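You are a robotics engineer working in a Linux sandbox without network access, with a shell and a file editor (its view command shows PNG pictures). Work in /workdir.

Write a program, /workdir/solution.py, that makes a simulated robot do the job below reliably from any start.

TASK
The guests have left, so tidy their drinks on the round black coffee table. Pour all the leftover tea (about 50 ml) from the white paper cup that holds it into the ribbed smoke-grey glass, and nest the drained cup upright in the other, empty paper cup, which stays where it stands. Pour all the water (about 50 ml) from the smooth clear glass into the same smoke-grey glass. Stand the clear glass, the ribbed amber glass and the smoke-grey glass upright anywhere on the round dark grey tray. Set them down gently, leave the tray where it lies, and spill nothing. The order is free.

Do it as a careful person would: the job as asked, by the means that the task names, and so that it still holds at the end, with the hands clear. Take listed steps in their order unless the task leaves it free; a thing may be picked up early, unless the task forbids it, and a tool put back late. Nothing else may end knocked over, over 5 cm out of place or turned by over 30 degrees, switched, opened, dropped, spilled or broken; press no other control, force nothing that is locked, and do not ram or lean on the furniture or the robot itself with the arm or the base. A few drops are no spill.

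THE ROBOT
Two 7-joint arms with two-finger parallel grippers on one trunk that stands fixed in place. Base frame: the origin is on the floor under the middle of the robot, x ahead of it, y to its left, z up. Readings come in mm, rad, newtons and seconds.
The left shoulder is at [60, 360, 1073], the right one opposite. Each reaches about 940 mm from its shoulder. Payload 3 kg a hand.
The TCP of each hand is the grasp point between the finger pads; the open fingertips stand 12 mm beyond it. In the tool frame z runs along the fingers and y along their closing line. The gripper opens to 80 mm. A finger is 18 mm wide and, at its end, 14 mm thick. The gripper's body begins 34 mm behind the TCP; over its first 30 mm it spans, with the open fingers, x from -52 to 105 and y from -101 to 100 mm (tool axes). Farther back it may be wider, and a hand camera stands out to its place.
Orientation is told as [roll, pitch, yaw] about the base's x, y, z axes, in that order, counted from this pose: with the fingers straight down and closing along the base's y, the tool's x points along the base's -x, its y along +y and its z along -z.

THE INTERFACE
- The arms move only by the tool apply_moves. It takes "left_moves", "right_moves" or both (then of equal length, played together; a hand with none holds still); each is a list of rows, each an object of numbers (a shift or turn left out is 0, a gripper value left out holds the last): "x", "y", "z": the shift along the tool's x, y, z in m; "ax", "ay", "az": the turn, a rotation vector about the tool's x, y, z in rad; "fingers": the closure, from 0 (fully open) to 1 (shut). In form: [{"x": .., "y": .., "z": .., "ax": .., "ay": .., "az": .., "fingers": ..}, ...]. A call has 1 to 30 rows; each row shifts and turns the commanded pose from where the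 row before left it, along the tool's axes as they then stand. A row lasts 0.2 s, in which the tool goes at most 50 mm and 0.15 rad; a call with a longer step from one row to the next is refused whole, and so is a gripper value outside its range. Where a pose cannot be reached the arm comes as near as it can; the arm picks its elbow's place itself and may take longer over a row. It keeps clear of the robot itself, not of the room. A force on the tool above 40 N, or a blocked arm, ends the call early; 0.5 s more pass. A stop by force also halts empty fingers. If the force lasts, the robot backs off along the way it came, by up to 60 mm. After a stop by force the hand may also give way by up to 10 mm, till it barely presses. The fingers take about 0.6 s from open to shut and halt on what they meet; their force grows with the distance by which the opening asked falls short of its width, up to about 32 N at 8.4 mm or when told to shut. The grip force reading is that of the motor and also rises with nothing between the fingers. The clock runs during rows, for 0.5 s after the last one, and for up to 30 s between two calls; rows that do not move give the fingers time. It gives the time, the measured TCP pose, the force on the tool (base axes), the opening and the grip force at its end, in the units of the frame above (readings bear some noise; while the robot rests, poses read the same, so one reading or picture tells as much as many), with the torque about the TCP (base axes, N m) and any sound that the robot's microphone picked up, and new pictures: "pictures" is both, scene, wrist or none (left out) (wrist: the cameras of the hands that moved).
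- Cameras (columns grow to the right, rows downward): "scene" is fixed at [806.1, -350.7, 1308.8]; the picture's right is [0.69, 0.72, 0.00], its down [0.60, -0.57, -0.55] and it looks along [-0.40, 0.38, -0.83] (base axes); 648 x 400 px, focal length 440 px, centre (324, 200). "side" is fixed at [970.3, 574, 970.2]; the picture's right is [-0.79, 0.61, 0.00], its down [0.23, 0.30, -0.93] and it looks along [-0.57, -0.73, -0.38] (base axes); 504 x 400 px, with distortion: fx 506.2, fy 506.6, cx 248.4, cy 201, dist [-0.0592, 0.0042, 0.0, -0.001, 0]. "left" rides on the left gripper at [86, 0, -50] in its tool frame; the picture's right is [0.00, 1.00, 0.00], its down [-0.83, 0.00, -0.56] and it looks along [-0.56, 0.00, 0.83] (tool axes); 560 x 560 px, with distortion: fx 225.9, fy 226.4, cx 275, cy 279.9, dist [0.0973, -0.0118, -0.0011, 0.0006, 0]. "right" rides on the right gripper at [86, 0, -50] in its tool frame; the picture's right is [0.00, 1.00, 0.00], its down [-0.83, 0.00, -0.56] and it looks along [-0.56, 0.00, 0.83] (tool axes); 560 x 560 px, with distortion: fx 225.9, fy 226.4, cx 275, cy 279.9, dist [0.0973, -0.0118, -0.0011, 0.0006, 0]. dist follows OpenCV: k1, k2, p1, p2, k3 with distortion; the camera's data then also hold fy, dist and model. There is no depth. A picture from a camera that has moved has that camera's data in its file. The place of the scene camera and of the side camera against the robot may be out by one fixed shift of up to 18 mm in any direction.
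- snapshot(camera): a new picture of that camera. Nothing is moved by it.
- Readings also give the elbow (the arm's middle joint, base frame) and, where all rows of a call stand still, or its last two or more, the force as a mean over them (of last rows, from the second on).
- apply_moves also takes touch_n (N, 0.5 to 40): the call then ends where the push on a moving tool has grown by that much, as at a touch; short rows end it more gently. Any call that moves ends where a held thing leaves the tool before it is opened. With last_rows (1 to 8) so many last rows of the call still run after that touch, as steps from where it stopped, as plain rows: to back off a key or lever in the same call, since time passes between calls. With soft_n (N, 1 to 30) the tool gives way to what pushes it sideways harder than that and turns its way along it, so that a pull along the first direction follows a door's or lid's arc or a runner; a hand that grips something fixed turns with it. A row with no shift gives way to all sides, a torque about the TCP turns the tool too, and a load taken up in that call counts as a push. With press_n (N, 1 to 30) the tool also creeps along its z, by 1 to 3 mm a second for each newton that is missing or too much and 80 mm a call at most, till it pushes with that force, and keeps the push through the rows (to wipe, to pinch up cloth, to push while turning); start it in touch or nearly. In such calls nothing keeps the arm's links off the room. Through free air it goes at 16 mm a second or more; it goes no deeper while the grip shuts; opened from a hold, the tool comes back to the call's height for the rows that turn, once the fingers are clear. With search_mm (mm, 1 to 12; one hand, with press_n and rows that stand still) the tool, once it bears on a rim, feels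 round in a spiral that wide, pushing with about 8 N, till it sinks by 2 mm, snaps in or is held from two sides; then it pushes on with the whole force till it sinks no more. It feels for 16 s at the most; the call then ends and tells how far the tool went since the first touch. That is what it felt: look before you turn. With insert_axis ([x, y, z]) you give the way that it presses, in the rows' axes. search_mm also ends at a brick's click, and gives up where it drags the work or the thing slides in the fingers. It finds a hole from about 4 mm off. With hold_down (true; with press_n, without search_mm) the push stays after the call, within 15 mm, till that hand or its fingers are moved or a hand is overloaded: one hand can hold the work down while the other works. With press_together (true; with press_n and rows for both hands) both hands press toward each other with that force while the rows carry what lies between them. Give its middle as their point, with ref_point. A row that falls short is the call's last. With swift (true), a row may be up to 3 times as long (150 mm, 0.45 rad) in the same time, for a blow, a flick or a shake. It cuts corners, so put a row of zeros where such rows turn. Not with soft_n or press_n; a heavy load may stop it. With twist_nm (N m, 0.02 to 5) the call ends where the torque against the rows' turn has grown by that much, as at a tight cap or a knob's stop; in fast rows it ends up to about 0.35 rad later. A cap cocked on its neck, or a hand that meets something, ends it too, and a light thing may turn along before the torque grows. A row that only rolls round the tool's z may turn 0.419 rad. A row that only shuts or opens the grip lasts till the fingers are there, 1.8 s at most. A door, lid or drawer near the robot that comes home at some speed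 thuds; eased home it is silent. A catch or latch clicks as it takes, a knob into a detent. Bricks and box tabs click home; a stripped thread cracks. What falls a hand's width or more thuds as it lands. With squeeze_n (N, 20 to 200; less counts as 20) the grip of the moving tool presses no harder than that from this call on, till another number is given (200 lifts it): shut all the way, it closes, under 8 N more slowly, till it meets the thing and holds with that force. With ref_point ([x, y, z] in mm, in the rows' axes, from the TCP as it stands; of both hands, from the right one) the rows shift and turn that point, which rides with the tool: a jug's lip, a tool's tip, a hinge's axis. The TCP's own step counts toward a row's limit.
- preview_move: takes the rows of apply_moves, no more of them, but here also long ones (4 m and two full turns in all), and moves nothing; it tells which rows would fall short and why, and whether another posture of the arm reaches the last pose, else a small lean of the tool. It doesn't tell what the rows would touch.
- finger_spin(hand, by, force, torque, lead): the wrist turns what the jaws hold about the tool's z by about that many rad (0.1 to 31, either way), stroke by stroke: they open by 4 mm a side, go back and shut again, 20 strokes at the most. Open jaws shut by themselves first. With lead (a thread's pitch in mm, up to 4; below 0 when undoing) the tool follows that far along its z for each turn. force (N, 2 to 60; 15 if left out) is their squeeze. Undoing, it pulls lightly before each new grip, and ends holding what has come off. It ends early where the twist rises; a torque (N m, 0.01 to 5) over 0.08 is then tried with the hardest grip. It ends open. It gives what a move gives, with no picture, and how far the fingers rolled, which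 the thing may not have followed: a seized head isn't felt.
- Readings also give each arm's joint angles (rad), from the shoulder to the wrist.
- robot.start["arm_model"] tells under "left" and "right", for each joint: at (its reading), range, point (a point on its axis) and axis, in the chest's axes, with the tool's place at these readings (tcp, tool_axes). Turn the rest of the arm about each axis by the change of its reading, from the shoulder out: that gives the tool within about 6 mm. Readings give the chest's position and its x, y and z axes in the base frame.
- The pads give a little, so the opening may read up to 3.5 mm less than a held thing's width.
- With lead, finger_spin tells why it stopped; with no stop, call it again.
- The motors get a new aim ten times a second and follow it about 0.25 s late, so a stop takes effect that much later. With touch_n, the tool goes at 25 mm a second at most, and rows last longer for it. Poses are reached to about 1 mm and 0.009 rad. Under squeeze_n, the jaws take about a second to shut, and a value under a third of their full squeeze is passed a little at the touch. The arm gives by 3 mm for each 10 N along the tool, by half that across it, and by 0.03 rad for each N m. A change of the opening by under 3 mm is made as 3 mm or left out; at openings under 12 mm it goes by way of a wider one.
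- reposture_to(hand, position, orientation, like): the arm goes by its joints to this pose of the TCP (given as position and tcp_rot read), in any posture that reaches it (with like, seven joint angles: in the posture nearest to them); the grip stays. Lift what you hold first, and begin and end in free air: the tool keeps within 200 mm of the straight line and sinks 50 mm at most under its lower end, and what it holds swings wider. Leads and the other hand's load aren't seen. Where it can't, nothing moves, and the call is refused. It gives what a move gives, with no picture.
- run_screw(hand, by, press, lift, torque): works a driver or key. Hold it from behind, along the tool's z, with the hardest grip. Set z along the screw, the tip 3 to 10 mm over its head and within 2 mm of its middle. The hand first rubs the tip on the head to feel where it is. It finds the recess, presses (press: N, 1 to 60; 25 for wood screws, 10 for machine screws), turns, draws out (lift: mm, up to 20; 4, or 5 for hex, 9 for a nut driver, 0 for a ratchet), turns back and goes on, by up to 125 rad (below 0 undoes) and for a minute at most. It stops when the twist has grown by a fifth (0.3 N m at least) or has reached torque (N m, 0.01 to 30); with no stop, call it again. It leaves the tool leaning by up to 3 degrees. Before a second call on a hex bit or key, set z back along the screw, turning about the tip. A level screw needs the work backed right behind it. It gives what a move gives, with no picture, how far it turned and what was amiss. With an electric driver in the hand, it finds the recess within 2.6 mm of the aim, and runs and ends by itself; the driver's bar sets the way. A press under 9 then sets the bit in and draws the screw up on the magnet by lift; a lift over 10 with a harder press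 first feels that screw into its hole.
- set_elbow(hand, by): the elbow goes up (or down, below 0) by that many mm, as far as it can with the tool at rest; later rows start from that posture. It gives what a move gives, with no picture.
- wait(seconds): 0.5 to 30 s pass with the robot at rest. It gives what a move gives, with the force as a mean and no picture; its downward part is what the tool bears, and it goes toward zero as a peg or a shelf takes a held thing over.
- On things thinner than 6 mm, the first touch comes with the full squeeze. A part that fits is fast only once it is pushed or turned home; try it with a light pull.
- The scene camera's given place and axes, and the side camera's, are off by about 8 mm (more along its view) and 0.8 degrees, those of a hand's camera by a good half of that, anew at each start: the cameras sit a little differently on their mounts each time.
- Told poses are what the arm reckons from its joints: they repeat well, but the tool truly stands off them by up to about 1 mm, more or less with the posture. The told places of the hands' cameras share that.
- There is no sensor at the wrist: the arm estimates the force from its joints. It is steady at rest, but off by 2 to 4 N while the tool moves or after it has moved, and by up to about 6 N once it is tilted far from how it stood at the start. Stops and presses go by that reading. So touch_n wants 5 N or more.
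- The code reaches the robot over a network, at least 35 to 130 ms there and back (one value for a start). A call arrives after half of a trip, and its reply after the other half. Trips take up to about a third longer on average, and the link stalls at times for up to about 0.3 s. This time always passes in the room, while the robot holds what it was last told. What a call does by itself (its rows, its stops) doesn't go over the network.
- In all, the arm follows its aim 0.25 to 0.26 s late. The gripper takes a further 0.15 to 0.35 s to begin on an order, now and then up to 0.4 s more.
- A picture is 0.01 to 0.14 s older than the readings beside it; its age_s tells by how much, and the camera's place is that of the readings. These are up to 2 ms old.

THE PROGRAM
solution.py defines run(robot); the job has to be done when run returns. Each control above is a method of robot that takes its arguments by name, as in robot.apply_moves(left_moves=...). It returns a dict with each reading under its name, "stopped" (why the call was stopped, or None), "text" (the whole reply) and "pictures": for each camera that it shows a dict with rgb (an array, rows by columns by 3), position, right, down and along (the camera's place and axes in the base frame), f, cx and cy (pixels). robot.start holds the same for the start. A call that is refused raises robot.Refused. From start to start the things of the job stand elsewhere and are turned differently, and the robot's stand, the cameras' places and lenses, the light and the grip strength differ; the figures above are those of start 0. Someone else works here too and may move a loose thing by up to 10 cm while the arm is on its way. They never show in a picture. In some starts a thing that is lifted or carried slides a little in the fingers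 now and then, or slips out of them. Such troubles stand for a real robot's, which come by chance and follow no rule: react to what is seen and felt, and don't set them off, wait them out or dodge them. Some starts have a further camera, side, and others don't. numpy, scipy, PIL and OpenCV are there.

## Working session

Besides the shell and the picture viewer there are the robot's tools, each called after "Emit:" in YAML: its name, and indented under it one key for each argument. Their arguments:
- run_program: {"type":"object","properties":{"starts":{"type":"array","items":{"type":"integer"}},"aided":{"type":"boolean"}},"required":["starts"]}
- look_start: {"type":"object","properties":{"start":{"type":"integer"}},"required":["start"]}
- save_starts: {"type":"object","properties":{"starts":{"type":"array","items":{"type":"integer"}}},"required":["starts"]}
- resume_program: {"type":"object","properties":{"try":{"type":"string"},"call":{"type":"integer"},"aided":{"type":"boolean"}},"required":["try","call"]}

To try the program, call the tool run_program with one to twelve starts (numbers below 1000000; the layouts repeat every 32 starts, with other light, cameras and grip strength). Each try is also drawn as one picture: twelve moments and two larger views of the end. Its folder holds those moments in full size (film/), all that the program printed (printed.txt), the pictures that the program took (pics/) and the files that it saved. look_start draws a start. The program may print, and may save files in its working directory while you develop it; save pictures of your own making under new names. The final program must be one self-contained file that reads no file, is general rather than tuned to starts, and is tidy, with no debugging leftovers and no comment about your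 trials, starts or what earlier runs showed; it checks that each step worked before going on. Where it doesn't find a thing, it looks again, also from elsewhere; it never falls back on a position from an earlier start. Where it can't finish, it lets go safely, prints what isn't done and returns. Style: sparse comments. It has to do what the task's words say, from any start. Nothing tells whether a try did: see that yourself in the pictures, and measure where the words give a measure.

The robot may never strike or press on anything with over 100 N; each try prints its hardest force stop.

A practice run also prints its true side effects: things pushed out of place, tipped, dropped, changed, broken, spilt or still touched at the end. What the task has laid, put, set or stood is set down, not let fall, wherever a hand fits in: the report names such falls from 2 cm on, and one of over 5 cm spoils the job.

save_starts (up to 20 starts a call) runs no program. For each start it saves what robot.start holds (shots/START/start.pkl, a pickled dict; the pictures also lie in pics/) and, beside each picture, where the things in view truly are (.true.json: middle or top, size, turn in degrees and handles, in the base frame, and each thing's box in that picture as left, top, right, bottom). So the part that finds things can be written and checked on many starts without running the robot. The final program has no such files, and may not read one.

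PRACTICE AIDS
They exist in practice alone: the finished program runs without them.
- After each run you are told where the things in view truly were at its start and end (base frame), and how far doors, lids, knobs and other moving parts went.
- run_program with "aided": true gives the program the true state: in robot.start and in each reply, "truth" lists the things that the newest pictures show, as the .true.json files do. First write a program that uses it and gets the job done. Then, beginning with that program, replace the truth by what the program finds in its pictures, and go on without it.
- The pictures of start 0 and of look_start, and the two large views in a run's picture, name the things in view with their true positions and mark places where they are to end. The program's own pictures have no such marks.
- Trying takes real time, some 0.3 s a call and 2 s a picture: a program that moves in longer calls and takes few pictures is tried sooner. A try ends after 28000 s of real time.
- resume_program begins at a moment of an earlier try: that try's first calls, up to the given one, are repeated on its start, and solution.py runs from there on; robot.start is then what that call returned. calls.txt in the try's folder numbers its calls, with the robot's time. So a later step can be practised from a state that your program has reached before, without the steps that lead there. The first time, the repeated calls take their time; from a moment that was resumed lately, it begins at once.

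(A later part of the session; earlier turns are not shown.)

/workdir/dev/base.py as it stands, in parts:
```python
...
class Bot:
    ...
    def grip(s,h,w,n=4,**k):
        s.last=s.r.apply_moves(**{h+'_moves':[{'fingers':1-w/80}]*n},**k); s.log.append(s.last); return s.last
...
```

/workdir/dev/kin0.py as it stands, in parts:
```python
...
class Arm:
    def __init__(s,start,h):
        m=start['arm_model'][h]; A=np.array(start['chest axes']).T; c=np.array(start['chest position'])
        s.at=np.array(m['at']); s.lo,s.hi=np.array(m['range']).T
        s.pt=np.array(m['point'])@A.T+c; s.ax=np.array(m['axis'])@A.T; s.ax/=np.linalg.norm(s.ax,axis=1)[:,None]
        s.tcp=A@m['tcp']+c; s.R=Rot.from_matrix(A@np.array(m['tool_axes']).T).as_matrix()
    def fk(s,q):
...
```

View /workdir/dev/m.png

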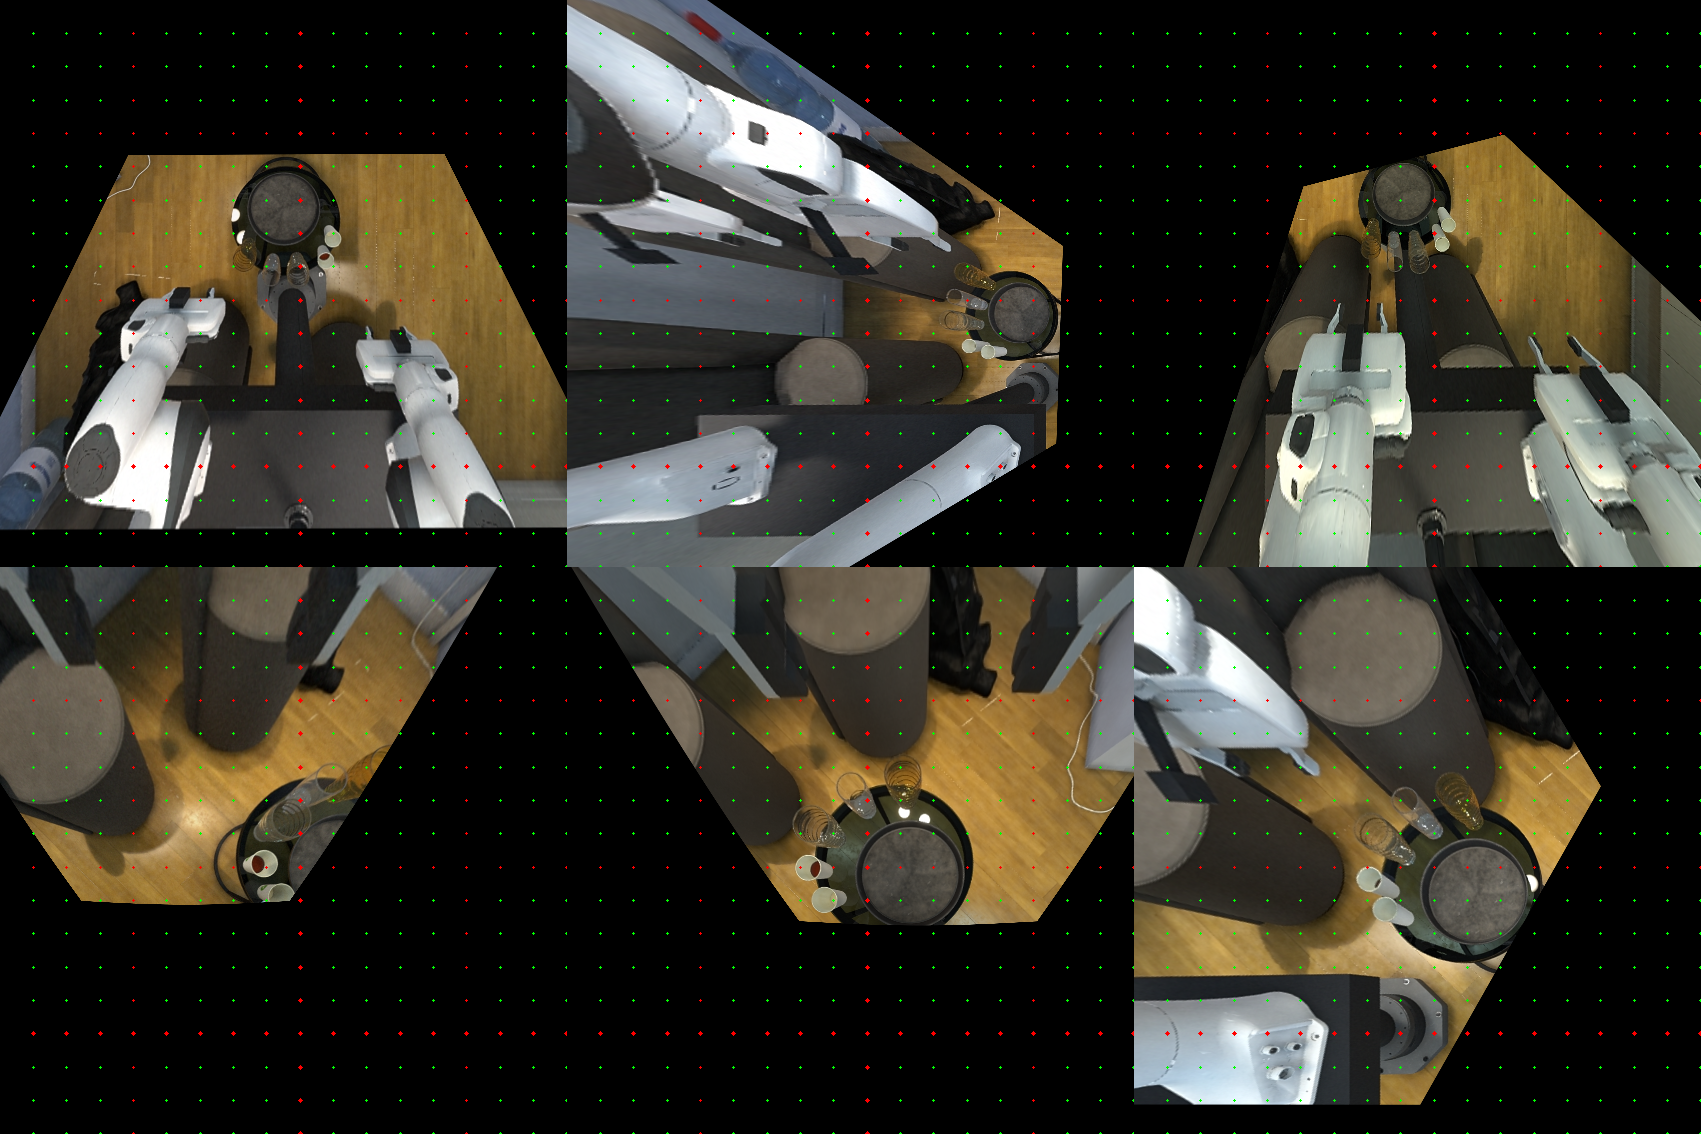

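```bash
mkdir -p /workdir/src; cd /workdir; cat > src/a_head.py <<'E'
"""Pour two drinks into the smoked glass, nest the paper cups, stand the glasses on the tray.

Lengths are in mm, angles in rad, places in the robot's base frame.
"""
from dataclasses import dataclass, field, replace

import cv2
import numpy as np
from scipy import ndimage
from scipy.spatial.transform import Rotation

HANDS = ("left", "right")
UP = np.array([0.0, 0.0, 1.0])
FINGERS_DOWN = np.diag([-1.0, 1.0, -1.0])
TABLE_Z = 425.0
TRAY_FLOOR = 4.0
TRAY_INNER = 143.0
NEST_RISE = 24.0


@dataclass(frozen=True, eq=False)
class Shape:
    """A body of revolution: outer radii at heights over its foot."""
    heights: tuple
    radii: tuple

    @property
    def height(self):
        return self.heights[-1]

    @property
    def rim(self):
        return self.radii[-1]

    def radius(self, z):
        return np.interp(z, self.heights, self.radii)


CUP = Shape((0, 78), (23.5, 33))
CLEAR = Shape((0, 35, 118), (30, 36, 36.3))
RIBBED = Shape((0, 15, 60, 85, 122), (29, 30, 43, 46, 45.5))
TRAY = Shape((0, 24), (158, 165))
SHAPES = {"tray": TRAY, "tea cup": CUP, "empty cup": CUP, "clear glass": CLEAR,
          "smoked glass": RIBBED, "amber glass": RIBBED}


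def turn(axis, angle):
    """Rotation matrices about a coordinate axis, for angles of any array shape."""
    angle = np.asarray(angle, float)
    i, j = (axis + 1) % 3, (axis + 2) % 3
    m = np.zeros(angle.shape + (3, 3))
    m[..., axis, axis] = 1
    m[..., i, i] = m[..., j, j] = np.cos(angle)
    m[..., j, i] = np.sin(angle)
    m[..., i, j] = -m[..., j, i]
    return m


def apply(m, v):
    return (m @ np.asarray(v, float)[..., None])[..., 0]


def rotvec(m):
    return Rotation.from_matrix(m).as_rotvec()


def matrix(v):
    return Rotation.from_rotvec(v).as_matrix()


def wrap(angle):
    return (angle + np.pi) % (2 * np.pi) - np.pi


def bearing(v):
    return np.arctan2(v[..., 1], v[..., 0])


def flat_distance(a, b):
    return np.hypot(a[..., 0] - b[..., 0], a[..., 1] - b[..., 1])


def spokes(angles):
    return np.stack([np.cos(angles), np.sin(angles), np.zeros_like(angles)], -1)


def circle(n):
    return spokes(np.arange(n) * 2 * np.pi / n)


def combinations(*axes):
    return [g.ravel() for g in np.meshgrid(*axes, indexing="ij")]


def tool_turn(heading, lean):
    """Tool axes with the fingers leaning from straight down toward a heading."""
    return turn(2, heading) @ turn(1, -np.asarray(lean)) @ FINGERS_DOWN


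def tool_pose(reply, hand):
    rpy = Rotation.from_euler("xyz", reply[hand + "_tcp_rot"]).as_matrix()
    return np.array(reply[hand + "_position"], float), rpy @ FINGERS_DOWN


E
cat > src/b_kin.py <<'E'
# ---------------------------------------------------------------- kinematics

class Arm:
    """Kinematics of one arm, for many postures at once."""

    def __init__(self, start, hand):
        model = start["arm_model"][hand]
        chest, origin = np.array(start["chest axes"]).T, np.array(start["chest position"])
        self.hand = hand
        self.zero = np.array(model["at"])
        self.low, self.high = np.array(model["range"]).T
        self.points = np.array(model["point"]) @ chest.T + origin
        axes = np.array(model["axis"]) @ chest.T
        self.axes = axes / np.linalg.norm(axes, axis=1, keepdims=True)
        self.skew = np.cross(np.eye(3), self.axes[:, None])
        self.tcp = chest @ model["tcp"] + origin
        self.tool = matrix(rotvec(chest @ np.array(model["tool_axes"]).T))
        self.shoulder = self.points[0]
        self.side = np.sign(self.shoulder[1])

    def forward(self, q):
        """TCP, tool axes, and the joints' points and axes."""
        d = (q - self.zero)[..., None, None]
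        steps = np.eye(3) + np.sin(d) * self.skew + (1 - np.cos(d)) * (self.skew @ self.skew)
        links = np.diff(np.vstack([self.points, self.tcp]), axis=0)
        points, axes = np.empty((2,) + q.shape + (3,))
        p, rot = self.points[0], np.eye(3)
        for i in range(7):
            rot = rot @ steps[:, i]
            points[:, i], axes[:, i] = p, rot @ self.axes[i]
            p = p + rot @ links[i]
        return p, rot @ self.tool, points, axes

    def step(self, q, p, rot):
        """The least joint motion toward a pose, as the arm itself chooses it."""
        now, now_rot, points, axes = self.forward(q)
        error = np.hstack([(p - now) / 1000, np.cross(now_rot, rot, axis=1).sum(2) / 2])
        jac = np.concatenate([np.cross(axes, now[:, None] - points) / 1000, axes], 2)
        square = jac.transpose(0, 2, 1) @ jac + 1e-4 * np.eye(6)
        dq = (jac @ np.linalg.solve(square, error[..., None]))[..., 0]
        return dq / np.maximum(1, np.abs(dq).max(1, keepdims=True) / 0.5)

    def reaches(self, q, p, rot):
        now, now_rot = self.forward(q)[:2]
        return (np.linalg.norm(now - p, axis=1) < 2) & (np.abs(now_rot - rot).max((1, 2)) < 0.02)

    def solve(self, p, rot, swivel):
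        """Elbow-up postures for poses, with the elbow swung aside by about `swivel`."""
        q = np.tile([0, 0.9, 0, 1.9, 0, 0.5, 0], (len(p), 1))
        q[:, 0] = (bearing(p - 207 * rot[:, :, 2] - self.shoulder) - 0.8 * swivel) * self.axes[0, 2]
        q[:, 2] = swivel * self.axes[0, 2]
        gap = self.forward(q)[1].transpose(0, 2, 1) @ rot
        sense = self.axes[6] @ self.tool[:, 2]
        q[:, 6] = sense * np.arctan2(gap[:, 1, 0] - gap[:, 0, 1], gap[:, 0, 0] + gap[:, 1, 1])
        for _ in range(12):
            q += self.step(q, p, rot)
            q[:, :6] = np.clip(q[:, :6], self.low[:6], self.high[:6])
        middle = (self.low[6] + self.high[6]) / 2
        q[:, 6] = middle + wrap(q[:, 6] - middle)
        return q, self.reaches(q, p, rot)

    def follow(self, q, p, rot):
        """Postures along paths of poses (paths by steps) and the strain of each path."""
        postures = np.repeat(q[:, None], p.shape[1], 1)
        live = np.arange(len(q))
        for k in range(p.shape[1]):
            for _ in range(3):
                q = q + self.step(q, p[live, k], rot[live, k])
            postures[live, k] = q
            good = (self.slack(q) > 0.03) & self.reaches(q, p[live, k], rot[live, k])
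            live, q = live[good], q[good]
        moves = np.abs(np.diff(postures, axis=1)).max(2, initial=0)
        strain = 2 * shortfall(self.slack(postures).min(1), 0.35) + 0.1 * moves.sum(1)
        strain += 3 * shortfall(postures[..., 3].min(1) - 0.45, 0.6)
        strain += 5 * np.maximum(moves.max(1, initial=0) - 0.35, 0)
        strain[~np.isin(np.arange(len(strain)), live)] = np.inf
        return postures, strain

    def slack(self, q):
        return np.minimum(q - self.low, self.high - q).min(-1)

    def balls(self, q):
        """Centres and radii of balls that cover the wrist and the forearm."""
        p, rot, points, axes = self.forward(q)
        elbow, wrist, z = points[:, 3], points[:, 5], rot[:, :, 2]
        centres = [p - 125 * z, p - 175 * z, p - 225 * z, wrist,
                   wrist + 75 * axes[:, 5], wrist - 75 * axes[:, 5]]
        centres += [wrist + s * (elbow - wrist) for s in (0.25, 0.5, 0.75, 1)]
        return np.stack(centres, 1), np.array([62, 50, 50, 58, 54, 54, 85, 70, 70, 85.0])


def shortfall(value, ample):
    """0 from `ample` on, rising to 1 where nothing is left."""
    return np.clip(1 - value / ample, 0, None) ** 2


# ---------------------------------------------------------------- collisions

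PALM = np.array([(x, y, z) for x, z in ((21, -34), (0, -34), (-21, -34), (32, -60), (-32, -60))
                 for y in np.linspace(-102, 102, 11)])
CAMERA_BOX = np.array([(x, y, z) for x, z in ((72, -38), (97, -33), (107, -62), (60, -75))
                       for y in (-16, 0, 16)])


def finger_points(opening):
    return np.array([(x, side * (opening / 2 + y), z) for x in (-10, 10) for side in (-1, 1)
                     for y, z in ((0, 12), (14, 12), (17, -10), (26, -30))])


def skin_points(shape):
    levels = np.linspace(0, shape.height, 4)
    return np.vstack([circle(12) * shape.radius(z) + z * UP for z in levels])


def box_gap(a, b):
    return np.hypot(np.maximum(a, 0), np.maximum(b, 0)) + np.minimum(np.maximum(a, b), 0)


def gap_to_things(points, things, radii=0.0):
    """Least distance from each path's points to the standing things."""
    radii = np.broadcast_to(radii, points.shape[:-1])
    gaps = np.full(points.shape[:-1], 99.0)
    low = points[..., 2] - radii < TABLE_Z + 160
    near = points[low]
    least = np.full(len(near), 199.0)
    for name, foot in things.items():
        shape = SHAPES[name]
        rho, z = flat_distance(near, foot), near[:, 2] - foot[2]
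        aside = rho - shape.radius(z)
        if shape is TRAY:
            aside = np.maximum(aside, TRAY_INNER - rho)
        least = np.minimum(least, box_gap(aside, z - shape.height))
    gaps[low] = least - radii[low]
    return gaps.reshape(len(points), -1).min(1)


def gap_to_fixtures(points, radii=0.0):
    """Least distance from each path's points to the table and the robot's own stand."""
    x, y, z = np.moveaxis(points, -1, 0)
    plate = box_gap(box_gap(x - 170, np.abs(y) - 505), np.abs(z - 710) - 35)
    pillars = box_gap(np.hypot(x - 60, np.abs(y) - 360) - 95, np.abs(z - 910) - 200)
    gaps = np.minimum(z - TABLE_Z - TRAY_FLOOR, np.minimum(plate, pillars) - 15) - radii
    return gaps.reshape(len(points), -1).min(1)


def placed(points, p, rot):
    return points @ np.swapaxes(rot, -1, -2) + p[..., None, :]


def gap_cost(gap, least=4.0, ample=22.0):
    return np.where(gap < least, np.inf, 4 * shortfall(gap - least, ample - least))


E
cat > src/c_plan.py <<'E'
# ---------------------------------------------------------------- planning
#
# A path is a run of vessel poses (foot x, y, z, heading, tilt toward the heading).
# The grip, which is the tool's pose in the vessel's frame, turns it into tool poses.

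HOVER = 85.0
FULL_TILT = np.radians(106)
HEADINGS = np.radians(np.arange(0, 360, 15))
SWIVELS = np.array([-0.7, 0.0, 0.7])


@dataclass
class Grip:
    p: np.ndarray
    rot: np.ndarray

    def __getitem__(self, i):
        return Grip(self.p[i], self.rot[i])

    def tool_poses(self, path):
        rot = turn(2, path[..., 3]) @ turn(1, path[..., 4])
        return path[..., :3] + apply(rot, self.p), rot @ self.rot

    def vessel_pose(self, p, rot):
        axes = rot @ self.rot.T
        heading = bearing(axes[:, 1]) - np.pi / 2
        tilt = np.arctan2(axes[:, 2] @ spokes(heading), axes[2, 2])
        return np.r_[p - axes @ self.p, heading, tilt]


@dataclass
class Plans:
    """Rival plans for one arm and one vessel; every array has a row for each."""
    arm: Arm
    name: str
    grip: Grip
    pose: np.ndarray
    q: np.ndarray
    cost: np.ndarray
    parts: dict = field(default_factory=dict)

    def __len__(self):
        return len(self.cost)

    def __getitem__(self, i):
        return replace(self, grip=self.grip[i], pose=self.pose[i], q=self.q[i], cost=self.cost[i],
                       parts={k: v[i] for k, v in self.parts.items()})

    def best(self, count, kinds=None):
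        """The cheapest plans, and of each kind only one."""
        order = np.argsort(self.cost)
        order = order[np.isfinite(self.cost[order])]
        if kinds is not None:
            order = order[np.sort(np.unique(kinds[order], axis=0, return_index=True)[1])]
        return self[order[:count]]

    def extended(self, part, path, things, holding=True, spared=None):
        """These plans, each followed by its path, less those that strain or collide."""
        p, rot = self.grip[:, None].tool_poses(path)
        postures, strain = self.arm.follow(self.q, p, rot)
        plans = replace(self, pose=path[:, -1], q=postures[:, -1], cost=self.cost + strain,
                        parts={**self.parts, part: path})
        live = np.flatnonzero(np.isfinite(plans.cost))
        if len(live):
            plans.cost[live] += self.crowding(postures[live], p[live], rot[live], path[live],
                                              things, holding, spared)
        return plans[np.isfinite(plans.cost)]

    def crowding(self, postures, p, rot, path, things, holding, spared):
        shape = SHAPES[self.name]
        others = {k: v for k, v in things.items() if k != self.name}
        strangers = {k: v for k, v in others.items() if k != spared}
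        centres, radii = self.arm.balls(postures.reshape(-1, 7))
        centres = centres.reshape(len(p), -1, len(radii), 3)
        body = placed(np.vstack([PALM, CAMERA_BOX]), p, rot)
        fingers = placed(finger_points(opening_for(shape)), p, rot)
        gaps = [gap_to_things(body, others), gap_to_things(fingers, strangers),
                gap_to_things(centres, others, radii), gap_to_fixtures(body),
                gap_to_fixtures(centres[:, :, :7], radii[:7])]
        if holding:
            skin = placed(skin_points(shape), path[..., :3],
                          turn(2, path[..., 3]) @ turn(1, path[..., 4]))
            gaps.append(gap_to_things(skin, strangers) + 2)
        return gap_cost(np.min(gaps, axis=0))


def opening_for(shape):
    return 30.0 if shape is RIBBED else 80.0


def grips_for(shape):
    """Ribbed glasses are wider than the jaws open, so they are pinched by the wall."""
    if shape is RIBBED:
        lean, side = combinations(np.radians([0, 14, 27]), [-1, 1])
        depth = 34 * np.cos(lean) - 21 * np.sin(lean) - 7
        p = np.c_[0 * lean, 43.7 * side, shape.height - np.minimum(depth, 18)]
        return Grip(p, tool_turn(0, lean)), 1.2 * lean
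    lean = np.radians([30.0, 20.0])
    depth = np.array([9.0, 9.0]) if shape is CUP else np.array([13.0, 17.0])
    return Grip(np.c_[0 * lean, 0 * lean, shape.height - depth], tool_turn(0, lean)), 0 * lean


def line(a, b, steps):
    return a[:, None] + (b - a)[:, None] * np.linspace(0, 1, steps + 1)[:, None]


def at_height(pose, z):
    pose = np.array(pose, float)
    pose[..., 2] = z
    return pose


def upright(foot, heading):
    return np.c_[np.broadcast_to(foot, (len(heading), 3)), heading, 0 * heading]


def carry_path(start, end, z):
    """Up to a height, across, and down again."""
    a, b = at_height(start, np.maximum(z, start[:, 2])), at_height(end, np.maximum(z, end[:, 2]))
    return np.hstack([line(start, a, 3), line(a, b, 11)[:, 1:], line(b, end, 3)[:, 1:]])


def pour_path(shape, receiver, heading):
    """From upright to drained, with the lip over the glass and the wall clear of its rim."""
    tilt = np.linspace(0, FULL_TILT, 13)
    slope = np.minimum(tilt + np.arctan((shape.rim - shape.radius(40)) / (shape.height - 40)), 1.45)
    rise = 16 + np.minimum(shape.height * np.cos(tilt), 40 / np.tan(slope + 1e-3))
    lip = np.c_[-11 + 0 * tilt, 0 * tilt, RIBBED.height + np.maximum(rise, 21)]
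    foot = lip - turn(1, tilt) @ np.array([shape.rim, 0, shape.height])
    feet = np.asarray(receiver)[..., None, :] + apply(turn(2, heading)[:, None], foot)
    return np.dstack([feet, *np.meshgrid(heading, tilt, indexing="ij")])


def plan_pick(arm, name, things):
    grips, costs = grips_for(SHAPES[name])
    kind, heading, swivel = combinations(np.arange(len(costs)), HEADINGS, SWIVELS)
    pose = upright(things[name], heading)
    hover = at_height(pose, pose[:, 2] + HOVER)
    q, reached = arm.solve(*grips[kind].tool_poses(hover), swivel)
    plans = Plans(arm, name, grips[kind], hover, q, costs[kind] + 0.2 * np.abs(swivel), {"posture": q})
    return plans[reached].extended("reach", line(hover, pose, 4)[reached], things, holding=False)


def plan_pour(plans, things):
    index, swing = combinations(np.arange(len(plans)), np.radians(np.arange(-160, 161, 20)))
    plans = plans[index]
    heading = plans.pose[:, 3] + swing
    path = pour_path(SHAPES[plans.name], things["smoked glass"], heading)
    plans.parts["pour"] = path
    wrist = plans.grip.tool_poses(path[:, -1])
    wrist = wrist[0] - 207 * wrist[1][:, :, 2] - plans.arm.shoulder
    plans = plans[np.linalg.norm(wrist, axis=1) < 770]
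    above = plans.parts["pour"][:, 0]
    plans = plans.extended("bring", carry_path(plans.pose, above, above[:, 2]), things)
    plans = plans.extended("pour", plans.parts["pour"], things)
    return plans.extended("right", plans.parts["pour"][:, ::-1], things)


def plan_put(plans, things, spots, spot_costs=0.0, spared=None):
    """Stand the vessel at one of the spots, by a low way if one is free."""
    swings = np.radians(np.arange(-150, 151, 30 if len(spots) > 1 else 15))
    index, spot, swing, high = combinations(np.arange(len(plans)), np.arange(len(spots)), swings, [0, 1])
    plans = plans[index]
    plans.cost += np.broadcast_to(spot_costs, len(spots))[spot] + 0.6 * high
    end = upright(spots[spot], plans.pose[:, 3] + swing)
    low_z = TABLE_Z + 20 + (CUP.height if spared else TRAY.height)
    over = at_height(end, low_z)
    plans.parts["carry"] = carry_path(plans.pose, over, np.where(high, TABLE_Z + 150, low_z))
    plans.parts["lower"] = line(over, end, 3)
    p, rot = plans.grip.tool_poses(end)
    plans = plans[np.linalg.norm(p - 207 * rot[:, :, 2] - plans.arm.shoulder, axis=1) < 790]
    plans = plans.extended("carry", plans.parts["carry"], things)
    plans = plans.extended("lower", plans.parts["lower"], things, spared=spared)
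    leave = line(plans.pose, at_height(plans.pose, plans.pose[:, 2] + HOVER), 3)
    return plans.extended("leave", leave, things, holding=False, spared=spared)


E
cat > dev/ptest.py <<'E'
import pickle, json, glob, time, sys, numpy as np
exec(''.join(open('/workdir/src/'+f).read() for f in ('a_head.py','b_kin.py','c_plan.py')))
np.set_printoptions(precision=2,suppress=True,linewidth=200)
def truth_things(i):
    th={}
    for f in glob.glob(f'/workdir/shots/{i}/pics/*.true.json'):
        for t in json.load(open(f))['things']: th[(t['name'],tuple(t['centre']))]=t
    o={}; cups=[]
    for (n,c) in th:
        c=np.array([c[0],c[1],425.])
        if 'cup' in n: cups.append(c)
        else: o[n.replace('used ','').replace('round ','')]=c
    cups.sort(key=lambda c:np.linalg.norm(c-o['amber glass']))
    o['tea cup'],o['empty cup']=cups
    return o
if __name__=='__main__':
  for i in map(int,sys.argv[1:]):
    st=pickle.load(open(f'/workdir/shots/{i}/start.pkl','rb')); T=truth_things(i); print('start',i)
    for h in HANDS:
        A=Arm(st,h); t=time.time()
        print(h,[(n[:5],len(P),round(P.cost.min(initial=99),2)) for n in T if n!='tray' for P in [plan_pick(A,n,T)]],round(time.time()-t,2))
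        for n in ('tea cup','clear glass'):
            out=[]
            for s in T['tray']+np.vstack([circle(6)*85,[0,0,0]])+4*UP:
                W=dict(T); W['smoked glass']=s; t=time.time()
                P=plan_pick(A,n,W); P=plan_pour(P.best(24),W).best(1)
                out.append((round(float(flat_distance(s,A.shoulder))),round(float(P.cost[0]),1) if len(P) else None))
            print('   ',n,sorted(out,key=lambda a:a[0]),round(time.time()-t,2))
E
python3 dev/ptest.py 0 1 3 10 25 15 | sed 's/np.float64//g'
```

```text
start 0
left [('smoke', 347, (0.02)), ('clear', 17, (1.69)), ('amber', 0, (99.0)), ('tea c', 21, (1.58)), ('empty', 59, (0.24))] 0.56
    tea cup [(564, None), (594, None), (625, 3.9), (647, None), (679, None), (706, None), (730, None)] 0.33
    clear glass [(564, 3.2), (594, 3.3), (625, 3.2), (647, 3.3), (679, 4.8), (706, None), (730, None)] 0.28
right [('smoke', 170, (0.11)), ('clear', 17, (1.86)), ('amber', 201, (0.06)), ('tea c', 13, (0.95)), ('empty', 84, (0.08))] 0.32
    tea cup [(416, 3.6), (418, 3.5), (488, 3.5), (494, 3.6), (497, 3.6), (563, 3.7), (564, 3.6)] 0.3
    clear glass [(416, 4.4), (418, 4.4), (488, 4.4), (494, 4.4), (497, 4.4), (563, 4.5), (564, 5.2)] 0.28
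start 1
left [('smoke', 262, (0.02)), ('clear', 21, (1.99)), ('amber', 323, (0.03)), ('tea c', 7, (2.71)), ('empty', 0, (99.0))] 0.33
    tea cup [(614, 2.3), (619, 2.3), (689, 5.8), (689, 4.5), (699, None), (761, None), (766, None)] 0.15
    clear glass [(614, 3.6), (619, 4.4), (689, 6.0), (689, 5.7), (699, 10.7), (761, None), (766, None)] 0.16
right [('smoke', 274, (0.02)), ('clear', 22, (2.14)), ('amber', 133, (0.23)), ('tea c', 31, (0.39)), ('empty', 93, (0.02))] 0.3
    tea cup [(664, 4.8), (670, 5.6), (739, None), (739, None), (749, None), (811, None), (816, None)] 0.09
    clear glass [(664, 2.1), (670, 2.4), (739, None), (739, None), (749, None), (811, None), (816, None)] 0.09
start 3
left [('smoke', 271, (0.02)), ('clear', 29, (1.3)), ('amber', 161, (0.08)), ('tea c', 3, (3.6)), ('empty', 41, (0.03))] 0.25
    tea cup [(602, 3.5), (630, 16.8), (664, 3.5), (684, 5.3), (714, None), (744, None), (767, None)] 0.12
    clear glass [(602, 1.9), (630, 2.1), (664, 2.8), (684, 3.1), (714, None), (744, None), (767, None)] 0.12
right [('smoke', 295, (0.02)), ('clear', 9, (2.72)), ('amber', 122, (0.35)), ('tea c', 3, (3.6)), ('empty', 41, (0.2))] 0.24
    tea cup [(437, 5.2), (445, 5.1), (512, 5.2), (512, 5.3), (526, None), (584, None), (590, None)] 0.25
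    clear glass [(437, 2.2), (445, 2.2), (512, 2.2), (512, 2.2), (526, 2.2), (584, 2.3), (590, 2.3)] 0.28
start 10
left [('smoke', 114, (0.12)), ('clear', 21, (1.34)), ('amber', 152, (0.02)), ('tea c', 0, (99.0)), ('empty', 0, (99.0))] 0.22
    tea cup [(452, None), (453, None), (524, None), (530, None), (532, None), (599, None), (600, None)] 0.04
    clear glass [(452, 1.8), (453, 1.9), (524, 1.9), (530, 1.9), (532, 5.3), (599, 1.9), (600, 2.0)] 0.29
right [('smoke', 290, (0.02)), ('clear', 17, (2.53)), ('amber', 141, (0.03)), ('tea c', 3, (4.33)), ('empty', 0, (99.0))] 0.25
    tea cup [(558, 3.2), (583, 3.2), (623, 3.1), (639, 3.1), (667, 4.5), (702, None), (722, None)] 0.38
    clear glass [(558, 2.6), (583, None), (623, 2.6), (639, 2.5), (667, None), (702, None), (722, None)] 0.21
start 25
left [('smoke', 0, (99.0)), ('clear', 0, (99.0)), ('amber', 0, (99.0)), ('tea c', 0, (99.0)), ('empty', 0, (99.0))] 0.11
    tea cup [(930, None), (965, None), (985, None), (1014, None), (1050, None), (1068, None), (1099, None)] 0.04
    clear glass [(930, None), (965, None), (985, None), (1014, None), (1050, None), (1068, None), (1099, None)] 0.04
right [('smoke', 308, (0.02)), ('clear', 30, (0.66)), ('amber', 304, (0.02)), ('tea c', 15, (2.65)), ('empty', 43, (0.37))] 0.27
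    tea cup [(372, None), (373, 7.5), (443, 4.9), (451, 4.9), (452, 4.8), (518, None), (519, None)] 0.33
    clear glass [(372, 2.2), (373, 2.0), (443, 1.8), (451, 1.8), (452, 1.8), (518, 1.7), (519, 1.8)] 0.36
start 15
left [('smoke', 152, (0.02)), ('clear', 15, (2.24)), ('amber', 285, (0.03)), ('tea c', 17, (0.64)), ('empty', 48, (0.92))] 0.31
    tea cup [(546, 2.6), (546, 2.6), (618, 2.7), (624, 2.8), (624, 2.8), (693, 11.2), (693, 6.6)] 0.21
    clear glass [(546, 4.5), (546, 4.3), (618, 4.8), (624, 5.2), (624, 4.7), (693, None), (693, None)] 0.2
right [('smoke', 154, (0.03)), ('clear', 14, (2.02)), ('amber', 246, (0.02)), ('tea c', 21, (0.39)), ('empty', 83, (0.02))] 0.27
    tea cup [(596, 5.4), (609, 5.9), (668, 6.5), (674, 7.0), (690, 12.0), (743, None), (753, None)] 0.12
    clear glass [(596, 2.0), (609, 2.2), (668, 2.4), (674, 2.8), (690, 5.2), (743, None), (753, None)] 0.15
```

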